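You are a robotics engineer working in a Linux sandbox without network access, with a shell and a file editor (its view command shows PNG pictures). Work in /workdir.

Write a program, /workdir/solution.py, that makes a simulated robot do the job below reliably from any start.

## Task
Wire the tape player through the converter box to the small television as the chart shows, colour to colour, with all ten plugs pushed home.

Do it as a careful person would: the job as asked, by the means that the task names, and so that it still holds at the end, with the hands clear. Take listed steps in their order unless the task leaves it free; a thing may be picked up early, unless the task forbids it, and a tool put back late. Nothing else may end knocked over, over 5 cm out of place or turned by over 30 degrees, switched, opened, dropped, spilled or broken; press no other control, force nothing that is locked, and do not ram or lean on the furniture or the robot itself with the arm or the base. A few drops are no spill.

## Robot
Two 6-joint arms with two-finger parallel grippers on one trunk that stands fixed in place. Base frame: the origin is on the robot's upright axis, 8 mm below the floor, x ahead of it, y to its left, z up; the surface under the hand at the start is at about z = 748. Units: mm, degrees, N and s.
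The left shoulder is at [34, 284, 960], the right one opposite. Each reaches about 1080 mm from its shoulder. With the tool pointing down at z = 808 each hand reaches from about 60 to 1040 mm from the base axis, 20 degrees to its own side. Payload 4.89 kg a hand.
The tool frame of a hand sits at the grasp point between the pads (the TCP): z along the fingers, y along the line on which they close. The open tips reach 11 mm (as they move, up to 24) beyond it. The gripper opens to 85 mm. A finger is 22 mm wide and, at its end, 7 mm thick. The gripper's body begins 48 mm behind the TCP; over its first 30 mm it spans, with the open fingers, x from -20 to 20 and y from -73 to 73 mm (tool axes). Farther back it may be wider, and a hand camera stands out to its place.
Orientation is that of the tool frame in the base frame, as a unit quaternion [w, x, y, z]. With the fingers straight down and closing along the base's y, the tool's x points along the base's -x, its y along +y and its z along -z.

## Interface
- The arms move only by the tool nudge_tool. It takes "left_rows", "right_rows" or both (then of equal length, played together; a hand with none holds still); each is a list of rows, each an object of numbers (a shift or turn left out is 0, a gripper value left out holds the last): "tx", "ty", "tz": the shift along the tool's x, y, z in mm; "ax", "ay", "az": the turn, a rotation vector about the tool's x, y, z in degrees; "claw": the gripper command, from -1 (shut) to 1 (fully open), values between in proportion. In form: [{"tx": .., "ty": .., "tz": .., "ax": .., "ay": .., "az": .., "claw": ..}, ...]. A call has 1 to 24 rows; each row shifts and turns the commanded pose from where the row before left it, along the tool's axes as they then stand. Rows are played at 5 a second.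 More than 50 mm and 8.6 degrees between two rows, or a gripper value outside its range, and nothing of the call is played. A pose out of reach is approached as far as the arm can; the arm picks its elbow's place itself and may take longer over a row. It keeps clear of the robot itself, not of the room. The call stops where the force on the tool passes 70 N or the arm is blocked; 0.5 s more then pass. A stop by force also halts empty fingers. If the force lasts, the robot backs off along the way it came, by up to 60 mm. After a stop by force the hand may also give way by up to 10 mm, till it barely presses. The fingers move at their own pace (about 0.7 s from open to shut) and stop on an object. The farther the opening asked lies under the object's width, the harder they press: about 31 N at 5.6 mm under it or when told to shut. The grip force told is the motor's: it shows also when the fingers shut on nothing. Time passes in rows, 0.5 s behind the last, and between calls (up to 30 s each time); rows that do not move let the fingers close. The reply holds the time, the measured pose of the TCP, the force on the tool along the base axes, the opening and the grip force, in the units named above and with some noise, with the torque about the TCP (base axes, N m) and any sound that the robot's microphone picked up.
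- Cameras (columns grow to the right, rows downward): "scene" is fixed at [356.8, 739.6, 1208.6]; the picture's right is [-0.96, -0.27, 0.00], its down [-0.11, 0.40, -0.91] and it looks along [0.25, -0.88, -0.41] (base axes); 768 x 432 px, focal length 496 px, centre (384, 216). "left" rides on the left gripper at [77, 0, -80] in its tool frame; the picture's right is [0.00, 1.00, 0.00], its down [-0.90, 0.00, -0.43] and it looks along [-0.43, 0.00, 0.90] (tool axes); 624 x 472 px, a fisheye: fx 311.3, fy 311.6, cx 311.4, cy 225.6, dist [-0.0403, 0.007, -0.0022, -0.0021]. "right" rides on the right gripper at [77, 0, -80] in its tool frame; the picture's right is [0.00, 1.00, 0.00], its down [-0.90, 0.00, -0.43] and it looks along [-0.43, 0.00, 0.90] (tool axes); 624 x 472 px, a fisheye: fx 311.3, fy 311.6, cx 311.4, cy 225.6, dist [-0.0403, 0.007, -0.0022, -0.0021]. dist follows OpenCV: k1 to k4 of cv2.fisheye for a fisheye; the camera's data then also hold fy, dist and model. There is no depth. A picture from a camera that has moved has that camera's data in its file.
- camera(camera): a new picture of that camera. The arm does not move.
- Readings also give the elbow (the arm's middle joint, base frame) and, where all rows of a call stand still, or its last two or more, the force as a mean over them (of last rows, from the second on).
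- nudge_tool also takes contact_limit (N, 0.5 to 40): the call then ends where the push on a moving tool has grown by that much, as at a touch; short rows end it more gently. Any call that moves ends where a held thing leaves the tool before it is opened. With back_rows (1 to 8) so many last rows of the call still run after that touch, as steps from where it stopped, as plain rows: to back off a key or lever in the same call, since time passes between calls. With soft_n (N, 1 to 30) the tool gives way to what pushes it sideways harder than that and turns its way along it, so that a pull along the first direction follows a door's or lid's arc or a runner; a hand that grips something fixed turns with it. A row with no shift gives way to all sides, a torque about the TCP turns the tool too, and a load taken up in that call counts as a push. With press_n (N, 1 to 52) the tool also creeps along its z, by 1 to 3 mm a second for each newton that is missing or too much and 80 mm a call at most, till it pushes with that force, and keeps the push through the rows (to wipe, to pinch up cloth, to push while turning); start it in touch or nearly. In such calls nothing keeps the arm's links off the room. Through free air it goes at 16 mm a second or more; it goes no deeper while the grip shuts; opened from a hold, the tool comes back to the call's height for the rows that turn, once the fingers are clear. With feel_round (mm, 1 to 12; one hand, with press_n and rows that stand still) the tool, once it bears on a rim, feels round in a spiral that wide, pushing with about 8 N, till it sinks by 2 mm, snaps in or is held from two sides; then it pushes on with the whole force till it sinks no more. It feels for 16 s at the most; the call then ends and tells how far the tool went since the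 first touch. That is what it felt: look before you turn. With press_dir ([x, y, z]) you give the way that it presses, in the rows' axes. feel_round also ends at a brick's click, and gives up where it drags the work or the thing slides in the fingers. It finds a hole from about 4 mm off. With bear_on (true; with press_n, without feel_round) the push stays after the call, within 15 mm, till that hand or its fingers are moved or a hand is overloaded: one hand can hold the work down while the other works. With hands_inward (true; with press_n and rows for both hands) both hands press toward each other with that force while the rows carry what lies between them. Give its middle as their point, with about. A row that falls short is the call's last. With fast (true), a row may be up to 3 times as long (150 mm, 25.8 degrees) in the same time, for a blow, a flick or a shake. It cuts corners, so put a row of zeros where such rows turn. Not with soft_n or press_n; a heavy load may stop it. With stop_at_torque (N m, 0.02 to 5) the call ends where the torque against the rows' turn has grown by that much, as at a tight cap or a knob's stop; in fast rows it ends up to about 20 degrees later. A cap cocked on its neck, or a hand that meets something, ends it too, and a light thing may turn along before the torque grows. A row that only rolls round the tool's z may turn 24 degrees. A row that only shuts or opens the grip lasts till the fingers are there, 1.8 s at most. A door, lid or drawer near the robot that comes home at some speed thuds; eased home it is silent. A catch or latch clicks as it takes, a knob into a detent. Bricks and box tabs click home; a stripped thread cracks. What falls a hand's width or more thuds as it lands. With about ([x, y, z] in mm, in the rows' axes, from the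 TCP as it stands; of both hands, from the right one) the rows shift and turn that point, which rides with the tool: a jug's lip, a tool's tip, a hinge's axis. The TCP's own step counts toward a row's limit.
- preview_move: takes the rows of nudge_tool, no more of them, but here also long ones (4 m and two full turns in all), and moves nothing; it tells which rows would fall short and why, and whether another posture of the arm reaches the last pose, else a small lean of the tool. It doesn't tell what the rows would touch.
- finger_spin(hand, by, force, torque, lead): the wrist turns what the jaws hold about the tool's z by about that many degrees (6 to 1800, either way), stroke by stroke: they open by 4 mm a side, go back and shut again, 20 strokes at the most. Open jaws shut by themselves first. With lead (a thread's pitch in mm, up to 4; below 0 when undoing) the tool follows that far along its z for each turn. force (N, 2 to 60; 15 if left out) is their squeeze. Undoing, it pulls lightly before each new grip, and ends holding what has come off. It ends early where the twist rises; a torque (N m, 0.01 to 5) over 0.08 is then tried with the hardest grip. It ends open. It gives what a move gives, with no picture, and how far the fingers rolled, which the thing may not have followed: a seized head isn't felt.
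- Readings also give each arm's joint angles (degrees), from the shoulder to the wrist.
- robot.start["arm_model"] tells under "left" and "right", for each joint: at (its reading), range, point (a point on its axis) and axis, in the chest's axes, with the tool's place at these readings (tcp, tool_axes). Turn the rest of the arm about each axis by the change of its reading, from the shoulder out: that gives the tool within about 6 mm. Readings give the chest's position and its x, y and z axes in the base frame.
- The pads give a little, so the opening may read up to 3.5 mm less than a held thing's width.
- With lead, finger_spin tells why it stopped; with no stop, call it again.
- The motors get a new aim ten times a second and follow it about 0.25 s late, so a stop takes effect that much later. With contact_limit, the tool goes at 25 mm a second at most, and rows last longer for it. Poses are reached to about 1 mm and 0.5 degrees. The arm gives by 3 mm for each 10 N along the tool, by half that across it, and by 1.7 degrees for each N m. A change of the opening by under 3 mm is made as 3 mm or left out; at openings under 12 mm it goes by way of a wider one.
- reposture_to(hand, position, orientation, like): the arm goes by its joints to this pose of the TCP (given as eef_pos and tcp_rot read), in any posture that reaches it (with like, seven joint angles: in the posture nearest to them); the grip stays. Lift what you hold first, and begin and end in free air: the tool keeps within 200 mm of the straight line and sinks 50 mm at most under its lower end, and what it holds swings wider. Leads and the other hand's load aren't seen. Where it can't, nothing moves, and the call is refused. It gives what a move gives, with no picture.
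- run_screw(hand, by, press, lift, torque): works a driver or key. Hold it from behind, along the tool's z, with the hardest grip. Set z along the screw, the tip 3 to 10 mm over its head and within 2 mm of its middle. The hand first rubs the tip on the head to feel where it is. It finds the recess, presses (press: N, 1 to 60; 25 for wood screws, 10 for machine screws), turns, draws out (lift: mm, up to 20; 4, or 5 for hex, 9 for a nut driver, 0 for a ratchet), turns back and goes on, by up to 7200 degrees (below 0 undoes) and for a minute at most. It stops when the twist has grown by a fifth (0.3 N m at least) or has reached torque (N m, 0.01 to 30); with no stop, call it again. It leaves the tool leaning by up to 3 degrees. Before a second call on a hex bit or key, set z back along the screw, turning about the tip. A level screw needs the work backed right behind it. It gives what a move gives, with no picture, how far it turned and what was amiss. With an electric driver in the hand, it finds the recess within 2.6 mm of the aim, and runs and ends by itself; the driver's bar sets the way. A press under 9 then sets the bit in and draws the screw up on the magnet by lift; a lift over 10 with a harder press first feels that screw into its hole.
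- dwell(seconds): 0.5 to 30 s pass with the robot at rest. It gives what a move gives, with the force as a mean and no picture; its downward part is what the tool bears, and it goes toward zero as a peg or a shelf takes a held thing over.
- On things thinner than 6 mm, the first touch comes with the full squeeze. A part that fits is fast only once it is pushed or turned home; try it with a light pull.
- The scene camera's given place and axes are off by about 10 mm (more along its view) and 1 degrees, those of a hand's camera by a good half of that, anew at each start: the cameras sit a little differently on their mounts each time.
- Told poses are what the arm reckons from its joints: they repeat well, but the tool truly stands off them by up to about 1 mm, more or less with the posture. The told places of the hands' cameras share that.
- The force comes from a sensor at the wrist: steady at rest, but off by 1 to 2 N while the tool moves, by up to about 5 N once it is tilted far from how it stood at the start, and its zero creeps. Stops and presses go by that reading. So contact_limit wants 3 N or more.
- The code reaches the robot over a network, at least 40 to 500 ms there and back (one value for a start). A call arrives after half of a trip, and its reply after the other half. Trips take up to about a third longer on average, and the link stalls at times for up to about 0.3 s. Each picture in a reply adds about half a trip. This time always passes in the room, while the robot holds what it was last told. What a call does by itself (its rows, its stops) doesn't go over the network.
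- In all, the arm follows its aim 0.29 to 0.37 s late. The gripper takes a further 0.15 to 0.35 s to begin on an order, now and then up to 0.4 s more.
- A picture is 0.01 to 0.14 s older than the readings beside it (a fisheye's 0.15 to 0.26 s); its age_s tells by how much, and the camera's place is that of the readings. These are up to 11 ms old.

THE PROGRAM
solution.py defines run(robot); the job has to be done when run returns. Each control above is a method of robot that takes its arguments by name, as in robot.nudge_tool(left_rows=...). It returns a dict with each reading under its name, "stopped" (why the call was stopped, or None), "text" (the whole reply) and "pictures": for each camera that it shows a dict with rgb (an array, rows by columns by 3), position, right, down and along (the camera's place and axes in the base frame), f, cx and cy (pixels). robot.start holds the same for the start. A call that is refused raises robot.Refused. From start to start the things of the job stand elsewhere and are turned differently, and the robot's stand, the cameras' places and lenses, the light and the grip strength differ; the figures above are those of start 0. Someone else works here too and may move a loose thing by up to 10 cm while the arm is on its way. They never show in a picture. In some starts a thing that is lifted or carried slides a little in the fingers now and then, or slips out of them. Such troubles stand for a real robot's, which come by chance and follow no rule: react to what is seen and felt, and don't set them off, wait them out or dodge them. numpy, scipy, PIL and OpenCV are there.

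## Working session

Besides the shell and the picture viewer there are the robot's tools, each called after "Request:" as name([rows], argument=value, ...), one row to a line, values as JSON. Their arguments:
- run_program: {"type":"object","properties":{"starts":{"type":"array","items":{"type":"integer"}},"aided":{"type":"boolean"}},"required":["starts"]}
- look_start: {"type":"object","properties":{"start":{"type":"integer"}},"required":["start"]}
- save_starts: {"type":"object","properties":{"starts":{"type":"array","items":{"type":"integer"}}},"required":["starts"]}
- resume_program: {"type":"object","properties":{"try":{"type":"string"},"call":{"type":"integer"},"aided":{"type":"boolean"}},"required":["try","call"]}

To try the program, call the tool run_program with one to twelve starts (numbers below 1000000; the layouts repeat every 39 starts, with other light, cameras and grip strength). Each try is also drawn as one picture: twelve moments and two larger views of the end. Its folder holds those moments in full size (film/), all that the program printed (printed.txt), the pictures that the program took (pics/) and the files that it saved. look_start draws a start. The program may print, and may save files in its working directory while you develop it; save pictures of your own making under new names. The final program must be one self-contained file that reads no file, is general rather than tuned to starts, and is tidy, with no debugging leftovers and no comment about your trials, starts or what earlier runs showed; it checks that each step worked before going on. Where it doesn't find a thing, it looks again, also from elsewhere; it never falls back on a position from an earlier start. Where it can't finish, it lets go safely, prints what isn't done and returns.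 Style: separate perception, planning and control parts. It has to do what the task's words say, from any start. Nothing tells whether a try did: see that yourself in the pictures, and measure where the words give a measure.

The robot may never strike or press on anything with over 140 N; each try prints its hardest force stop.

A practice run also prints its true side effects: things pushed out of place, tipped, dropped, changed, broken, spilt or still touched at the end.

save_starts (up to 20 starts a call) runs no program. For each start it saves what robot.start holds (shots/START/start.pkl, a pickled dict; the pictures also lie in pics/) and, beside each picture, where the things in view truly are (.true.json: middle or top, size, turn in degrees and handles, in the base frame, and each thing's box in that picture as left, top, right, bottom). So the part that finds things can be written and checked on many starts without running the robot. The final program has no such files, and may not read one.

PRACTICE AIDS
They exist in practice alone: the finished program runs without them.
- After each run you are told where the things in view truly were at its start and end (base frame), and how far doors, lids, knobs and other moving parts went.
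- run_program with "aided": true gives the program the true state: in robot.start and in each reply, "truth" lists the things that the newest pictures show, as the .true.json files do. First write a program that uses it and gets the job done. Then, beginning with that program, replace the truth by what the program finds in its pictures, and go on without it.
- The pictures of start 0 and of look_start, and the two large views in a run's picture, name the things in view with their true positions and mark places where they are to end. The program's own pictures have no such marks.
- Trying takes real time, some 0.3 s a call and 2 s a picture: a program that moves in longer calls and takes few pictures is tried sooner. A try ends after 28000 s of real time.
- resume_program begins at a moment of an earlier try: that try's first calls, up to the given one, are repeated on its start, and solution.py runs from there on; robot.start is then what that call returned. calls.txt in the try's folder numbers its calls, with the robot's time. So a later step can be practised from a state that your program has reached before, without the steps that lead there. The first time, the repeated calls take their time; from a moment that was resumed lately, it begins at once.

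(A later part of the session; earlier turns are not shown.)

Request:
run_program(starts=[23,20,11,22,1,2,4,8,10,12,13,15], aided=true)

```text
start 23: the program ran to its end; ended at 1368 s after 783 calls; force stops 1, the hardest at 70 N; side effects: none; picture: runs/014_start23/film.png
truly, at the start (base frame, mm): white audio lead middle [569.0, 154.0, 741.0]; white audio plug middle [698.0, 188.0, 747.0], turned -99.0 degrees; white audio plug middle [681.0, 81.0, 747.0], turned -99.0 degrees; yellow video lead middle [655.0, -5.0, 744.0]; yellow video plug middle [787.0, 20.0, 747.0], turned -104.0 degrees; yellow video plug middle [761.0, -87.0, 747.0], turned -104.0 degrees; red audio lead middle [697.0, -15.0, 748.0]; red audio plug middle [815.0, -43.0, 747.0], turned -117.0 degrees; red audio plug middle [765.0, -141.0, 747.0], turned -117.0 degrees; black picture lead middle [559.0, -147.0, 742.0]; black picture plug middle [675.0, -84.0, 747.0], turned -86.0 degrees; black picture plug middle [682.0, -194.0, 747.0], turned -86.0 degrees; grey power lead middle [672.0, -481.0, 744.0]; grey power plug middle [766.0, -388.0, 747.0], turned -70.0 degrees; grey power plug middle [803.0, -492.0, 747.0], turned -70.0 degrees; small television middle [929.0, -413.0, 840.0], turned -94.0 degrees
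truly, at the end (base frame, mm): white audio lead middle [750.0, 50.0, 765.0]; white audio plug middle [882.0, 133.0, 783.0], turned -93.0 degrees; white audio plug middle [849.0, -47.0, 783.0], turned -94.0 degrees; yellow video lead middle [762.0, 53.0, 762.0]; yellow video plug middle [884.0, 173.0, 783.0], turned -93.0 degrees; yellow video plug middle [847.0, -87.0, 783.0], turned -94.0 degrees; red audio lead middle [751.0, 42.0, 764.0]; red audio plug middle [880.0, 93.0, 783.0], turned -93.0 degrees; red audio plug middle [852.0, -7.0, 783.0], turned -93.0 degrees; black picture lead middle [735.0, -250.0, 761.0]; black picture plug middle [841.0, -142.0, 783.0], turned -93.0 degrees; black picture plug middle [848.0, -358.0, 783.0], turned -94.0 degrees; grey power lead middle [728.0, -247.0, 762.0]; grey power plug middle [838.0, -192.0, 783.0], turned -94.0 degrees; grey power plug middle [851.0, -308.0, 783.0], turned -94.0 degrees
black lead: the fingers shut to 0 mm instead of 21 mm
white lead: the fingers shut to 4 mm instead of 12 mm
All ten plugs are home.

start 20: the program ran to its end; ended at 988 s after 694 calls; force stops 0; side effects: none; picture: runs/014_start20/film.png
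truly, at the start (base frame, mm): white audio lead middle [568.0, 197.0, 735.0]; white audio plug middle [691.0, 246.0, 739.0], turned -92.0 degrees; white audio plug middle [688.0, 136.0, 740.0], turned -94.0 degrees; yellow video lead middle [666.0, 164.0, 736.0]; yellow video plug middle [791.0, 214.0, 739.0], turned -93.0 degrees; yellow video plug middle [786.0, 104.0, 739.0], turned -93.0 degrees; red audio lead middle [674.0, -32.0, 736.0]; red audio plug middle [781.0, 49.0, 739.0], turned -77.0 degrees; red audio plug middle [805.0, -59.0, 739.0], turned -77.0 degrees; black picture lead middle [672.0, -92.0, 737.0]; black picture plug middle [777.0, -13.0, 739.0], turned -77.0 degrees; black picture plug middle [800.0, -120.0, 739.0], turned -79.0 degrees; grey power lead middle [630.0, -277.0, 736.0]; grey power plug middle [762.0, -266.0, 739.0], turned -110.0 degrees; grey power plug middle [724.0, -369.0, 739.0], turned -110.0 degrees; small television middle [963.0, -339.0, 832.0], turned -91.0 degrees
truly, at the end (base frame, mm): white audio lead middle [736.0, 107.0, 753.0]; white audio plug middle [859.0, 203.0, 775.0], turned -83.0 degrees; white audio plug middle [844.0, 17.0, 775.0], turned -87.0 degrees; yellow video lead middle [747.0, 108.0, 752.0]; yellow video plug middle [853.0, 242.0, 775.0], turned -82.0 degrees; yellow video plug middle [846.0, -23.0, 775.0], turned -87.0 degrees; red audio lead middle [740.0, 88.0, 753.0]; red audio plug middle [864.0, 163.0, 775.0], turned -82.0 degrees; red audio plug middle [842.0, 57.0, 775.0], turned -87.0 degrees; black picture lead middle [757.0, -167.0, 757.0]; black picture plug middle [846.0, -78.0, 775.0], turned -87.0 degrees; black picture plug middle [879.0, -286.0, 775.0], turned -95.0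 degrees; grey power lead middle [748.0, -191.0, 755.0]; grey power plug middle [849.0, -128.0, 775.0], turned -87.0 degrees; grey power plug middle [881.0, -238.0, 776.0], turned -91.0 degrees
white lead: the lead is held back
All ten plugs are home.

start 11: the program ran to its end; ended at 1106 s after 747 calls; force stops 0; side effects: none; picture: runs/014_start11/film.png
truly, at the start (base frame, mm): white audio lead middle [611.0, 281.0, 747.0]; white audio plug middle [730.0, 349.0, 749.0], turned -84.0 degrees; white audio plug middle [734.0, 240.0, 749.0], turned -83.0 degrees; yellow video lead middle [609.0, 194.0, 745.0]; yellow video plug middle [743.0, 195.0, 749.0], turned -113.0 degrees; yellow video plug middle [699.0, 94.0, 749.0], turned -114.0 degrees; red audio lead middle [628.0, 48.0, 745.0]; red audio plug middle [760.0, 25.0, 749.0], turned -124.0 degrees; red audio plug middle [699.0, -66.0, 749.0], turned -124.0 degrees; black picture lead middle [605.0, -167.0, 745.0]; black picture plug middle [731.0, -129.0, 749.0], turned -98.0 degrees; black picture plug middle [716.0, -238.0, 749.0], turned -98.0 degrees; grey power lead middle [632.0, -280.0, 745.0]; grey power plug middle [773.0, -288.0, 749.0], turned -128.0 degrees; grey power plug middle [705.0, -375.0, 749.0], turned -128.0 degrees
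truly, at the end (base frame, mm): white audio lead middle [729.0, 105.0, 765.0]; white audio plug middle [861.0, 186.0, 785.0], turned -87.0 degrees; white audio plug middle [829.0, 10.0, 784.0], turned -94.0 degrees; yellow video lead middle [737.0, 104.0, 763.0]; yellow video plug middle [859.0, 226.0, 784.0], turned -86.0 degrees; yellow video plug middle [826.0, -30.0, 785.0], turned -94.0 degrees; red audio lead middle [728.0, 96.0, 762.0]; red audio plug middle [863.0, 146.0, 784.0], turned -87.0 degrees; red audio plug middle [831.0, 49.0, 784.0], turned -93.0 degrees; black picture lead middle [698.0, -189.0, 765.0]; black picture plug middle [819.0, -87.0, 784.0], turned -89.0 degrees; black picture plug middle [798.0, -292.0, 784.0], turned -97.0 degrees; grey power lead middle [693.0, -196.0, 765.0]; grey power plug middle [817.0, -135.0, 785.0], turned -94.0 degrees; grey power plug middle [800.0, -244.0, 785.0], turned -92.0 degrees
black lead: the black plug in the television has to be put in again
All ten plugs are home.

start 22: the program ran to its end; ended at 1093 s after 642 calls; force stops 0; side effects: none; picture: runs/014_start22/film.png
truly, at the start (base frame, mm): white audio lead middle [536.0, 207.0, 739.0]; white audio plug middle [615.0, 317.0, 745.0], turned -60.0 degrees; white audio plug middle [668.0, 220.0, 746.0], turned -60.0 degrees; yellow video lead middle [643.0, 185.0, 742.0]; yellow video plug middle [745.0, 272.0, 745.0], turned -74.0 degrees; yellow video plug middle [775.0, 166.0, 745.0], turned -74.0 degrees; red audio lead middle [640.0, 13.0, 743.0]; red audio plug middle [729.0, 113.0, 745.0], turned -66.0 degrees; red audio plug middle [774.0, 13.0, 746.0], turned -66.0 degrees; black picture lead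 middle [675.0, -42.0, 742.0]; black picture plug middle [806.0, -38.0, 745.0], turned -113.0 degrees; black picture plug middle [763.0, -140.0, 745.0], turned -113.0 degrees; grey power lead middle [692.0, -233.0, 742.0]; grey power plug middle [823.0, -231.0, 745.0], turned -114.0 degrees; grey power plug middle [779.0, -332.0, 745.0], turned -114.0 degrees
truly, at the end (base frame, mm): white audio lead middle [725.0, 177.0, 760.0]; white audio plug middle [836.0, 280.0, 782.0], turned -83.0 degrees; white audio plug middle [843.0, 98.0, 781.0], turned -83.0 degrees; yellow video lead middle [737.0, 181.0, 759.0]; yellow video plug middle [831.0, 320.0, 781.0], turned -82.0 degrees; yellow video plug middle [848.0, 58.0, 781.0], turned -83.0 degrees; red audio lead middle [723.0, 169.0, 758.0]; red audio plug middle [841.0, 240.0, 781.0], turned -83.0 degrees; red audio plug middle [838.0, 137.0, 781.0], turned -83.0 degrees; black picture lead middle [759.0, -114.0, 758.0]; black picture plug middle [852.0, 3.0, 781.0], turned -82.0 degrees; black picture plug middle [883.0, -212.0, 781.0], turned -84.0 degrees; grey power lead middle [751.0, -118.0, 761.0]; grey power plug middle [859.0, -46.0, 781.0], turned -83.0 degrees; grey power plug middle [876.0, -163.0, 782.0], turned -82.0 degrees
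All ten plugs are home.

start 1: the program ran to its end; ended at 979 s after 710 calls; force stops 0; side effects: none; picture: runs/014_start1/film.png
truly, at the start (base frame, mm): white audio lead middle [544.0, 272.0, 746.0]; white audio plug middle [665.0, 328.0, 749.0], turned -89.0 degrees; white audio plug middle [667.0, 218.0, 749.0], turned -89.0 degrees; yellow video lead middle [548.0, 102.0, 746.0]; yellow video plug middle [653.0, 184.0, 749.0], turned -76.0 degrees; yellow video plug middle [679.0, 77.0, 749.0], turned -76.0 degrees; red audio lead middle [535.0, -64.0, 746.0]; red audio plug middle [635.0, 24.0, 749.0], turned -73.0 degrees; red audio plug middle [667.0, -81.0, 749.0], turned -73.0 degrees; black picture lead middle [550.0, -220.0, 746.0]; black picture plug middle [663.0, -152.0, 749.0], turned -84.0 degrees; black picture plug middle [675.0, -262.0, 749.0], turned -84.0 degrees; grey power lead middle [573.0, -444.0, 746.0]; grey power plug middle [660.0, -344.0, 749.0], turned -66.0 degrees; grey power plug middle [705.0, -445.0, 749.0], turned -66.0 degrees; small television middle [846.0, -354.0, 842.0], turned -89.0 degrees
truly, at the end (base frame, mm): white audio lead middle [621.0, 69.0, 764.0]; white audio plug middle [743.0, 163.0, 785.0], turned -85.0 degrees; white audio plug middle [730.0, -19.0, 785.0], turned -88.0 degrees; yellow video lead middle [632.0, 70.0, 763.0]; yellow video plug middle [739.0, 203.0, 785.0], turned -84.0 degrees; yellow video plug middle [732.0, -59.0, 785.0], turned -88.0 degrees; red audio lead middle [619.0, 67.0, 761.0]; red audio plug middle [747.0, 124.0, 785.0], turned -84.0 degrees; red audio plug middle [729.0, 21.0, 785.0], turned -88.0 degrees; black picture lead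 middle [635.0, -220.0, 763.0]; black picture plug middle [731.0, -115.0, 785.0], turned -87.0 degrees; black picture plug middle [760.0, -306.0, 784.0], turned -90.0 degrees; grey power lead middle [629.0, -218.0, 763.0]; grey power plug middle [734.0, -164.0, 784.0], turned -88.0 degrees; grey power plug middle [759.0, -257.0, 785.0], turned -89.0 degrees
All ten plugs are home.

start 2: the program ran to its end; ended at 1009 s after 634 calls; force stops 0; side effects: none; picture: runs/014_start2/film.png
truly, at the start (base frame, mm): white audio lead middle [594.0, 280.0, 750.0]; white audio plug middle [717.0, 324.0, 753.0], turned -95.0 degrees; white audio plug middle [715.0, 214.0, 753.0], turned -99.0 degrees; yellow video lead middle [640.0, 225.0, 749.0]; yellow video plug middle [769.0, 259.0, 753.0], turned -99.0 degrees; yellow video plug middle [751.0, 151.0, 753.0], turned -99.0 degrees; red audio lead middle [602.0, 85.0, 749.0]; red audio plug middle [734.0, 107.0, 753.0], turned -105.0 degrees; red audio plug middle [705.0, 0.0, 753.0], turned -105.0 degrees; black picture lead middle [644.0, -113.0, 750.0]; black picture plug middle [773.0, -65.0, 753.0], turned -118.0 degrees; black picture plug middle [722.0, -162.0, 753.0], turned -118.0 degrees; grey power lead middle [544.0, -209.0, 747.0]; grey power plug middle [654.0, -138.0, 753.0], turned -81.0 degrees; grey power plug middle [670.0, -247.0, 753.0], turned -82.0 degrees; small television middle [920.0, -266.0, 846.0], turned -86.0 degrees
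truly, at the end (base frame, mm): white audio lead middle [701.0, 180.0, 767.0]; white audio plug middle [820.0, 276.0, 789.0], turned -84.0 degrees; white audio plug middle [812.0, 92.0, 789.0], turned -86.0 degrees; yellow video lead middle [713.0, 181.0, 766.0]; yellow video plug middle [816.0, 316.0, 788.0], turned -84.0 degrees; yellow video plug middle [815.0, 52.0, 789.0], turned -86.0 degrees; red audio lead middle [699.0, 174.0, 765.0]; red audio plug middle [824.0, 236.0, 788.0], turned -84.0 degrees; red audio plug middle [809.0, 132.0, 788.0], turned -86.0 degrees; black picture lead middle [730.0, -144.0, 765.0]; black picture plug middle [816.0, -3.0, 788.0], turned -85.0 degrees; black picture plug middle [833.0, -221.0, 789.0], turned -88.0 degrees; grey power lead middle [708.0, -117.0, 769.0]; grey power plug middle [820.0, -53.0, 789.0], turned -86.0 degrees; grey power plug middle [830.0, -171.0, 790.0], turned -87.0 degrees
All ten plugs are home.

start 4: the program ran to its end; ended at 946 s after 666 calls; force stops 0; side effects: none; picture: runs/014_start4/film.png
truly, at the start (base frame, mm): white audio lead middle [626.0, 312.0, 742.0]; white audio plug middle [757.0, 338.0, 745.0], turned -103.0 degrees; white audio plug middle [732.0, 231.0, 745.0], turned -103.0 degrees; yellow video lead middle [619.0, 112.0, 742.0]; yellow video plug middle [743.0, 163.0, 745.0], turned -92.0 degrees; yellow video plug middle [739.0, 53.0, 745.0], turned -92.0 degrees; red audio lead middle [544.0, -95.0, 742.0]; red audio plug middle [646.0, -11.0, 745.0], turned -74.0 degrees; red audio plug middle [679.0, -115.0, 745.0], turned -78.0 degrees; black picture lead middle [501.0, -129.0, 743.0]; black picture plug middle [610.0, -53.0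, 745.0], turned -79.0 degrees; black picture plug middle [627.0, -162.0, 745.0], turned -82.0 degrees; grey power lead middle [446.0, -374.0, 741.0]; grey power plug middle [538.0, -279.0, 745.0], turned -69.0 degrees; grey power plug middle [578.0, -382.0, 745.0], turned -69.0 degrees; small television middle [822.0, -354.0, 838.0], turned -90.0 degrees
truly, at the end (base frame, mm): white audio lead middle [662.0, 90.0, 761.0]; white audio plug middle [786.0, 174.0, 781.0], turned -94.0 degrees; white audio plug middle [768.0, -13.0, 781.0], turned -96.0 degrees; yellow video lead middle [675.0, 88.0, 757.0]; yellow video plug middle [789.0, 214.0, 781.0], turned -94.0 degrees; yellow video plug middle [764.0, -53.0, 781.0], turned -96.0 degrees; red audio lead middle [661.0, 81.0, 753.0]; red audio plug middle [783.0, 134.0, 781.0], turned -94.0 degrees; red audio plug middle [772.0, 26.0, 781.0], turned -96.0 degrees; black picture lead middle [636.0, -196.0, 758.0]; black picture plug middle [755.0, -108.0, 781.0], turned -95.0 degrees; black picture plug middle [738.0, -303.0, 781.0], turned -92.0 degrees; grey power lead middle [627.0, -192.0, 759.0]; grey power plug middle [750.0, -157.0, 781.0], turned -96.0 degrees; grey power plug middle [738.0, -253.0, 780.0], turned -90.0 degrees; small television middle [822.0, -354.0, 838.0], turned -90.0 degrees
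black lead: the fingers shut to 0 mm instead of 21 mm
All ten plugs are home.

start 8: the program ran to its end; ended at 921 s after 665 calls; force stops 0; side effects: none; picture: runs/014_start8/film.png
truly, at the start (base frame, mm): white audio lead middle [553.0, 395.0, 744.0]; white audio plug middle [687.0, 396.0, 747.0], turned -114.0 degrees; white audio plug middle [643.0, 296.0, 747.0], turned -114.0 degrees; yellow video lead middle [488.0, 162.0, 743.0]; yellow video plug middle [622.0, 161.0, 747.0], turned -115.0 degrees; yellow video plug middle [577.0, 61.0, 747.0], turned -114.0 degrees; red audio lead middle [600.0, 77.0, 744.0]; red audio plug middle [716.0, 164.0, 747.0], turned -89.0 degrees; red audio plug middle [718.0, 54.0, 747.0], turned -89.0 degrees; black picture lead middle [526.0, -86.0, 745.0]; black picture plug middle [658.0, -71.0, 747.0], turned -110.0 degrees; black picture plug middle [622.0, -176.0, 747.0], turned -108.0 degrees; grey power lead middle [507.0, -160.0, 744.0]; grey power plug middle [634.0, -120.0, 747.0], turned -96.0 degrees; grey power plug middle [618.0, -230.0, 747.0], turned -98.0 degrees; small television middle [814.0, -288.0, 840.0], turned -87.0 degrees
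truly, at the end (base frame, mm): white audio lead middle [640.0, 159.0, 763.0]; white audio plug middle [758.0, 246.0, 783.0], turned -91.0 degrees; white audio plug middle [753.0, 67.0, 783.0], turned -92.0 degrees; yellow video lead middle [652.0, 161.0, 761.0]; yellow video plug middle [759.0, 287.0, 783.0], turned -91.0 degrees; yellow video plug middle [752.0, 27.0, 783.0], turned -92.0 degrees; red audio lead middle [638.0, 157.0, 759.0]; red audio plug middle [757.0, 207.0, 783.0], turned -91.0 degrees; red audio plug middle [755.0, 107.0, 783.0], turned -92.0 degrees; black picture lead middle [629.0, -131.0, 762.0]; black picture plug middle [748.0, -28.0, 783.0], turned -90.0 degrees; black picture plug middle [727.0, -242.0, 783.0], turned -88.0 degrees; grey power lead middle [620.0, -123.0, 762.0]; grey power plug middle [748.0, -78.0, 783.0], turned -92.0 degrees; grey power plug middle [725.0, -192.0, 784.0], turned -88.0 degrees; small television middle [814.0, -288.0, 840.0], turned -87.0 degrees
yellow lead: the fingers shut to 3 mm instead of 12 mm
All ten plugs are home.

start 10: the program ran to its end; ended at 976 s after 635 calls; force stops 0; side effects: none; picture: runs/014_start10/film.png
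truly, at the start (base frame, mm): white audio lead middle [619.0, 135.0, 753.0]; white audio plug middle [742.0, 188.0, 756.0], turned -91.0 degrees; white audio plug middle [740.0, 78.0, 756.0], turned -91.0 degrees; yellow video lead middle [560.0, 58.0, 753.0]; yellow video plug middle [670.0, 133.0, 756.0], turned -80.0 degrees; yellow video plug middle [690.0, 25.0, 756.0], turned -80.0 degrees; red audio lead middle [663.0, -31.0, 755.0]; red audio plug middle [790.0, 7.0, 756.0], turned -100.0 degrees; red audio plug middle [770.0, -101.0, 756.0], turned -100.0 degrees; black picture lead middle [559.0, -178.0, 753.0]; black picture plug middle [652.0, -84.0, 756.0], turned -70.0 degrees; black picture plug middle [690.0, -188.0, 756.0], turned -70.0 degrees; grey power lead middle [571.0, -397.0, 753.0]; grey power plug middle [685.0, -331.0, 756.0], turned -85.0 degrees; grey power plug middle [695.0, -441.0, 756.0], turned -85.0 degrees; small television middle [868.0, -388.0, 849.0], turned -93.0 degrees
truly, at the end (base frame, mm): white audio lead middle [709.0, 51.0, 770.0]; white audio plug middle [830.0, 138.0, 792.0], turned -92.0 degrees; white audio plug middle [819.0, -41.0, 792.0], turned -94.0 degrees; yellow video lead middle [720.0, 53.0, 771.0]; yellow video plug middle [831.0, 178.0, 792.0], turned -92.0 degrees; yellow video plug middle [817.0, -81.0, 792.0], turned -94.0 degrees; red audio lead middle [711.0, 36.0, 771.0]; red audio plug middle [828.0, 98.0, 792.0], turned -93.0 degrees; red audio plug middle [822.0, -1.0, 792.0], turned -94.0 degrees; black picture lead middle [687.0, -225.0, 770.0]; black picture plug middle [810.0, -136.0, 792.0], turned -93.0 degrees; black picture plug middle [785.0, -334.0, 792.0], turned -94.0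 degrees; grey power lead middle [681.0, -220.0, 772.0]; grey power plug middle [807.0, -186.0, 792.0], turned -94.0 degrees; grey power plug middle [788.0, -284.0, 792.0], turned -93.0 degrees
All ten plugs are home.

start 12: the program ran to its end; ended at 1186 s after 675 calls; force stops 0; side effects: none; picture: runs/014_start12/film.png
truly, at the start (base frame, mm): white audio lead middle [486.0, 110.0, 737.0]; white audio plug middle [596.0, 186.0, 743.0], turned -79.0 degrees; white audio plug middle [616.0, 78.0, 744.0], turned -80.0 degrees; yellow video lead middle [600.0, 110.0, 742.0]; yellow video plug middle [721.0, 179.0, 743.0], turned -93.0 degrees; yellow video plug middle [716.0, 68.0, 743.0], turned -93.0 degrees; red audio lead middle [622.0, -53.0, 740.0]; red audio plug middle [743.0, 5.0, 743.0], turned -88.0 degrees; red audio plug middle [746.0, -106.0, 743.0], turned -88.0 degrees; black picture lead middle [616.0, -124.0, 741.0]; black picture plug middle [730.0, -60.0, 743.0], turned -84.0 degrees; black picture plug middle [741.0, -169.0, 743.0], turned -84.0 degrees; grey power lead middle [650.0, -353.0, 740.0]; grey power plug middle [774.0, -308.0, 743.0], turned -95.0 degrees; grey power plug middle [764.0, -418.0, 743.0], turned -95.0 degrees; small television middle [911.0, -365.0, 836.0], turned -89.0 degrees
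truly, at the end (base frame, mm): white audio lead middle [662.0, 64.0, 758.0]; white audio plug middle [771.0, 165.0, 779.0], turned -86.0 degrees; white audio plug middle [783.0, -15.0, 779.0], turned -86.0 degrees; yellow video lead middle [674.0, 65.0, 757.0]; yellow video plug middle [769.0, 205.0, 779.0], turned -86.0 degrees; yellow video plug middle [785.0, -55.0, 779.0], turned -87.0 degrees; red audio lead middle [670.0, 37.0, 755.0]; red audio plug middle [774.0, 125.0, 779.0], turned -86.0 degrees; red audio plug middle [780.0, 25.0, 779.0], turned -86.0 degrees; black picture lead middle [698.0, -225.0, 756.0]; black picture plug middle [786.0, -110.0, 779.0], turned -86.0 degrees; black picture plug middle [826.0, -315.0, 779.0], turned -90.0 degrees; grey power lead middle [692.0, -225.0, 756.0]; grey power plug middle [790.0, -160.0, 779.0], turned -86.0 degrees; grey power plug middle [826.0, -266.0, 779.0], turned -89.0 degrees
All ten plugs are home.

start 13: the program ran to its end; ended at 912 s after 644 calls; force stops 0; side effects: none; picture: runs/014_start13/film.png
truly, at the start (base frame, mm): white audio lead middle [521.0, 399.0, 751.0]; white audio plug middle [655.0, 388.0, 755.0], turned -119.0 degrees; white audio plug middle [602.0, 292.0, 755.0], turned -119.0 degrees; yellow video lead middle [625.0, 167.0, 751.0]; yellow video plug middle [726.0, 255.0, 755.0], turned -73.0 degrees; yellow video plug middle [758.0, 150.0, 755.0], turned -73.0 degrees; red audio lead middle [585.0, 33.0, 751.0]; red audio plug middle [698.0, 105.0, 755.0], turned -82.0 degrees; red audio plug middle [714.0, -4.0, 755.0], turned -82.0 degrees; black picture lead middle [645.0, -114.0, 752.0]; black picture plug middle [771.0,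 -54.0, 755.0], turned -98.0 degrees; black picture plug middle [754.0, -163.0, 755.0], turned -98.0 degrees; grey power lead middle [553.0, -242.0, 751.0]; grey power plug middle [650.0, -153.0, 755.0], turned -72.0 degrees; grey power plug middle [684.0, -258.0, 755.0], turned -72.0 degrees; small television middle [919.0, -275.0, 848.0], turned -87.0 degrees
truly, at the end (base frame, mm): white audio lead middle [682.0, 164.0, 770.0]; white audio plug middle [791.0, 265.0, 791.0], turned -88.0 degrees; white audio plug middle [803.0, 79.0, 791.0], turned -87.0 degrees; yellow video lead middle [695.0, 166.0, 768.0]; yellow video plug middle [790.0, 304.0, 790.0], turned -87.0 degrees; yellow video plug middle [805.0, 39.0, 791.0], turned -87.0 degrees; red audio lead middle [678.0, 163.0, 766.0]; red audio plug middle [793.0, 225.0, 790.0], turned -88.0 degrees; red audio plug middle [800.0, 119.0, 790.0], turned -87.0 degrees; black picture lead middle [713.0, -144.0, 768.0]; black picture plug middle [805.0, -16.0, 791.0], turned -86.0 degrees; black picture plug middle [832.0, -230.0, 790.0], turned -87.0 degrees; grey power lead middle [702.0, -131.0, 771.0]; grey power plug middle [808.0, -66.0, 791.0], turned -87.0 degrees; grey power plug middle [829.0, -180.0, 791.0], turned -87.0 degrees
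All ten plugs are home.

start 15: the program ran to its end; ended at 852 s after 624 calls; force stops 0; side effects: none; picture: runs/014_start15/film.png
truly, at the start (base frame, mm): white audio lead middle [444.0, 396.0, 735.0]; white audio plug middle [577.0, 403.0, 739.0], turned -111.0 degrees; white audio plug middle [538.0, 301.0, 739.0], turned -111.0 degrees; yellow video lead middle [563.0, 144.0, 736.0]; yellow video plug middle [654.0, 243.0, 739.0], turned -67.0 degrees; yellow video plug middle [697.0, 142.0, 739.0], turned -67.0 degrees; red audio lead middle [546.0, 6.0, 736.0]; red audio plug middle [650.0, 89.0, 739.0], turned -76.0 degrees; red audio plug middle [678.0, -17.0, 739.0], turned -76.0 degrees; black picture lead middle [575.0, -192.0, 736.0]; black picture plug middle [640.0, -78.0, 739.0], turned -55.0 degrees; black picture plug middle [704.0, -168.0, 739.0], turned -55.0 degrees; grey power lead middle [510.0, -342.0, 735.0]; grey power plug middle [576.0, -228.0, 740.0], turned -55.0 degrees; grey power plug middle [639.0, -318.0, 739.0], turned -55.0 degrees; small television middle [849.0, -279.0, 832.0], turned -84.0 degrees
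truly, at the end (base frame, mm): white audio lead middle [629.0, 156.0, 755.0]; white audio plug middle [746.0, 258.0, 776.0], turned -78.0 degrees; white audio plug middle [744.0, 75.0, 775.0], turned -86.0 degrees; yellow video lead middle [639.0, 158.0, 753.0]; yellow video plug middle [737.0, 297.0, 775.0], turned -78.0 degrees; yellow video plug middle [747.0, 35.0, 775.0], turned -86.0 degrees; red audio lead middle [630.0, 155.0, 752.0]; red audio plug middle [754.0, 219.0, 775.0], turned -78.0 degrees; red audio plug middle [741.0, 115.0, 775.0], turned -85.0 degrees; black picture lead middle [646.0, -140.0, 753.0]; black picture plug middle [749.0, -20.0, 776.0], turned -85.0 degrees; black picture plug middle [759.0, -238.0, 775.0], turned -85.0 degrees; grey power lead middle [637.0, -134.0, 754.0]; grey power plug middle [753.0, -70.0, 775.0], turned -86.0 degrees; grey power plug middle [754.0, -189.0, 775.0], turned -84.0 degrees
All ten plugs are home.
```

```bash
cd /workdir && W=170 dev/lg 014_start23 "=====|PRINT|HAUL|brace|push|PULL|STOP.*70|grasp|gripped|SHORT" | head -80; grep -n -B8 -A4 "70 N\|passed\|blocked" runs/014_start23/log.txt | cut -c1-200 | head -40
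```

```text
[72s v18] ===== red plug in the player left
[89s v24] grasp open 28 snags 0 cost -2 tilt 15 entry None cord 29 tries 1
[103s v26] gripped 12.4 [-0.45 0.08 -0.11]
[144s v29] push 0 0 home 13.5 TRUE [0.4 -0.4 0.2] pitch 0 nose [0.4 -0.2 0.3]
[158s v30] ===== red plug in the converter right
[177s v36] grasp open 28 snags 0 cost -2 tilt 15 entry None cord 29 tries 1
[190s v38] gripped 11.9 [-0.19 -0.38 -0.19]
[236s v41] push 0 0 home 13.8 TRUE [0.8 0.4 0.7] pitch 0 nose [0.8 0.1 0.8]
[245s v42] ===== black plug in the television right
[264s v48] grasp open 37 snags 0 cost -2 tilt 32 entry None cord 26 tries 1
[278s v50] gripped 20.8 [0.37 0.34 0.49]
[310s v52] SHORT left [-0.26 1.48 -17.76] ["left joints allow a turn about the tool's z of", 'stopped in row 7 (left hand)']
[314s v52] braced [0.6 -0.72 -0.34] [-0.84 -0.78 -14.44] [3.79 -1.51 33.12]
[334s v53] push 0 0 home 9.5 TRUE [0.8 -0.8 -0.2] pitch 1 nose [0.8 -0.9 0.2]
[338s v53] SHORT left [-3.8 3.2 30.8] ["left joints allow a turn about the tool's z of"]
[351s v54] ===== black plug in the converter right
[370s v60] grasp open 31 snags 4 cost 7 tilt 22 entry None cord 29 tries 1
[386s v61] STOP stopped in row 2 (right hand): the force on the tool passed its limit at 70 N (the readings are from after the stop); the commande [-2.26 -2.04 9.03]
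[386s v62] gripped 0.0 [-0.45 0.06 -5.86]
[390s v62] PRINT black lead: the fingers shut to 0 mm instead of 21 mm
[393s v63] ===== black plug in the converter right
[410s v69] grasp open 37 snags 0 cost -2 tilt 16 entry None cord 29 tries 2
[410s v69] HAUL open 20.0 snags 0 cost -2 tilt 3 entry None [-39.14 0.36 -5.06] by [40.22 -8.24 0.] [4.1 -0. 78.27]
[427s v71] gripped 2.7 [0.01 -0.45 -0.23]
[443s v73] ===== black plug in the converter right
[462s v79] grasp open 37 snags 0 cost -2 tilt 16 entry None cord 29 tries 1
[476s v81] gripped 20.8 [-0.04 0.27 -0.49]
[512s v84] push 0 0 home 8.7 TRUE [0.5 -0.7 0.8] pitch -2 nose [0.5 -0.9 0.2]
[524s v86] ===== grey plug in the converter right
[544s v92] grasp open 28 snags 0 cost -2 tilt 14 entry None cord 29 tries 1
[558s v94] gripped 12.4 [0.2 0.05 -0.37]
[600s v97] push 0 0 home 8.8 TRUE [0.9 -0.6 -0.4] pitch 1 nose [0.9 -0.8 -0.1]
[608s v98] ===== grey plug in the television right
[626s v104] grasp open 33 snags 0 cost -2 tilt 30 entry None cord 29 tries 1
[639s v106] gripped 16.7 [-0.35 0.54 0.2]
[671s v108] SHORT left [1.72 0.1 -17.11] ["left joints allow a turn about the tool's z of", 'stops so far', 'stopped in row 8 (left hand)']
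[675s v108] braced [0.47 -0.75 -0.47] [-2.52 0.7 -14.89] [2.02 -1.22 32.84]
[694s v109] push 0 0 home 8.4 TRUE [1.4 -0.7 0.] pitch -0 nose [1.4 -0.6 -0.]
[698s v109] SHORT left [-3. 2.6 32.4] ["left joints allow a turn about the tool's z of", 'stops so far']
[716s v110] ===== yellow plug in the player left
[735s v116] grasp open 28 snags 0 cost 6 tilt 15 entry [17.32 10. 0.] cord 29 tries 1
[751s v118] gripped 12.4 [-0.44 0.51 -0.32]
[794s v121] push 0 0 home 11.8 TRUE [1.3 0.3 0.2] pitch 1 nose [1.3 0.1 0.8]
[808s v122] ===== yellow plug in the converter right
[826s v128] grasp open 28 snags 0 cost -2 tilt 14 entry None cord 29 tries 1
[842s v130] gripped 12.4 [-0.04 -1.18 0.74]
[884s v133] push 0 0 home 13.8 TRUE [1.1 -0.2 -0.7] pitch 0 nose [1.1 -0.4 -0.5]
[922s v138] ===== white plug in the converter right
[942s v144] grasp open 18 snags 15 cost 27 tilt 21 entry [-10.39 -6. 0.] cord 27 tries 1
[959s v146] gripped 4.3 [-3.45 2.33 -7.61]
[964s v146] PRINT white lead: the fingers shut to 4 mm instead of 12 mm
[996s v151] ===== white plug in the converter right
[1015s v157] grasp open 18 snags 25 cost 30 tilt 14 entry None cord 26 tries 2
[1015s v157] HAUL open 20.0 snags 0 cost -2 tilt 3 entry None [-36.9 -0. -6.13] by [80.46 -5.24 0.] [-0.2 -0. -3.89]
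[1030s v159] gripped 2.7 [0.04 -0.31 -0.23]
[1067s v163] ===== white plug in the converter right
[1086s v169] grasp open 28 snags 0 cost 6 tilt 14 entry [6. 10.39 0.] cord 26 tries 1
[1102s v171] gripped 12.4 [-0.23 -0.64 0.06]
[1146s v174] push 0 0 home 13.9 TRUE [1. -0. -1.5] pitch 0 nose [1. -0.1 -1.3]
[1161s v175] ===== white plug in the player left
[1180s v181] grasp open 28 snags 0 cost -2 tilt 14 entry None cord 29 tries 1
[1193s v183] gripped 12.4 [-0.4 0.28 0.39]
[1232s v186] push 0 0 home 11.7 TRUE [1.9 -0.1 0.5] pitch -1 nose [1.9 0. 0.2]
[1368s v226] PRINT All ten plugs are home.
73-[334s v53] push 0 0 home 9.5 TRUE [ 0.8 -0.8 -0.2] pitch 1 nose [ 0.8 -0.9  0.2]
74-[338s v53]   SHORT left [-3.8  3.2 30.8] ["left joints allow a turn about the tool's z of"]
75-[351s v54] overview ['hdmi [676 -85 747] y18 p-1 s0.96 err[-0.7 -0.  -0.2] 1 -1', 'hdmi [ 509 -475  746] y101 p-5 s0.66 FALSE', 'hdmi [ 520 -354  747] y84 p-2 s0.64 FALSE']
76-[351s v54] ===== black plug in the converter right
77-[358s v56] mouth 1.0 [-0.16 -0.17  0.03] 0.0
78-[370s v60] close ['hdmi [676 -85 747] y17 p2 s0.97 err[-0.3  0.3 -0. ] 0 2']
79-[370s v60] grasp open 31 snags 4 cost 7 tilt 22 entry None cord 29 tries 1
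80-[383s v61]   STOP stopped in row 1 (right hand): the force on the tool changed by as much as was asked; the commanded pose now lies on the row's lin [-0.3 -0.7  1.1]
81:[386s v61]   STOP stopped in row 2 (right hand): the force on the tool passed its limit at 70 N (the readings are from after the stop); the commande [-2.26 -2.04  9.03]
82-[386s v62] gripped 0.0 [-0.45  0.06 -5.86]
83-[390s v62] PRINT black lead: the fingers shut to 0 mm instead of 21 mm
84-[393s v63] overview ['hdmi [686 -66 747] y75 p1 s0.93 err[-0.2  0.8 -1.2] 0 -0']
85-[393s v63] ===== black plug in the converter right
```

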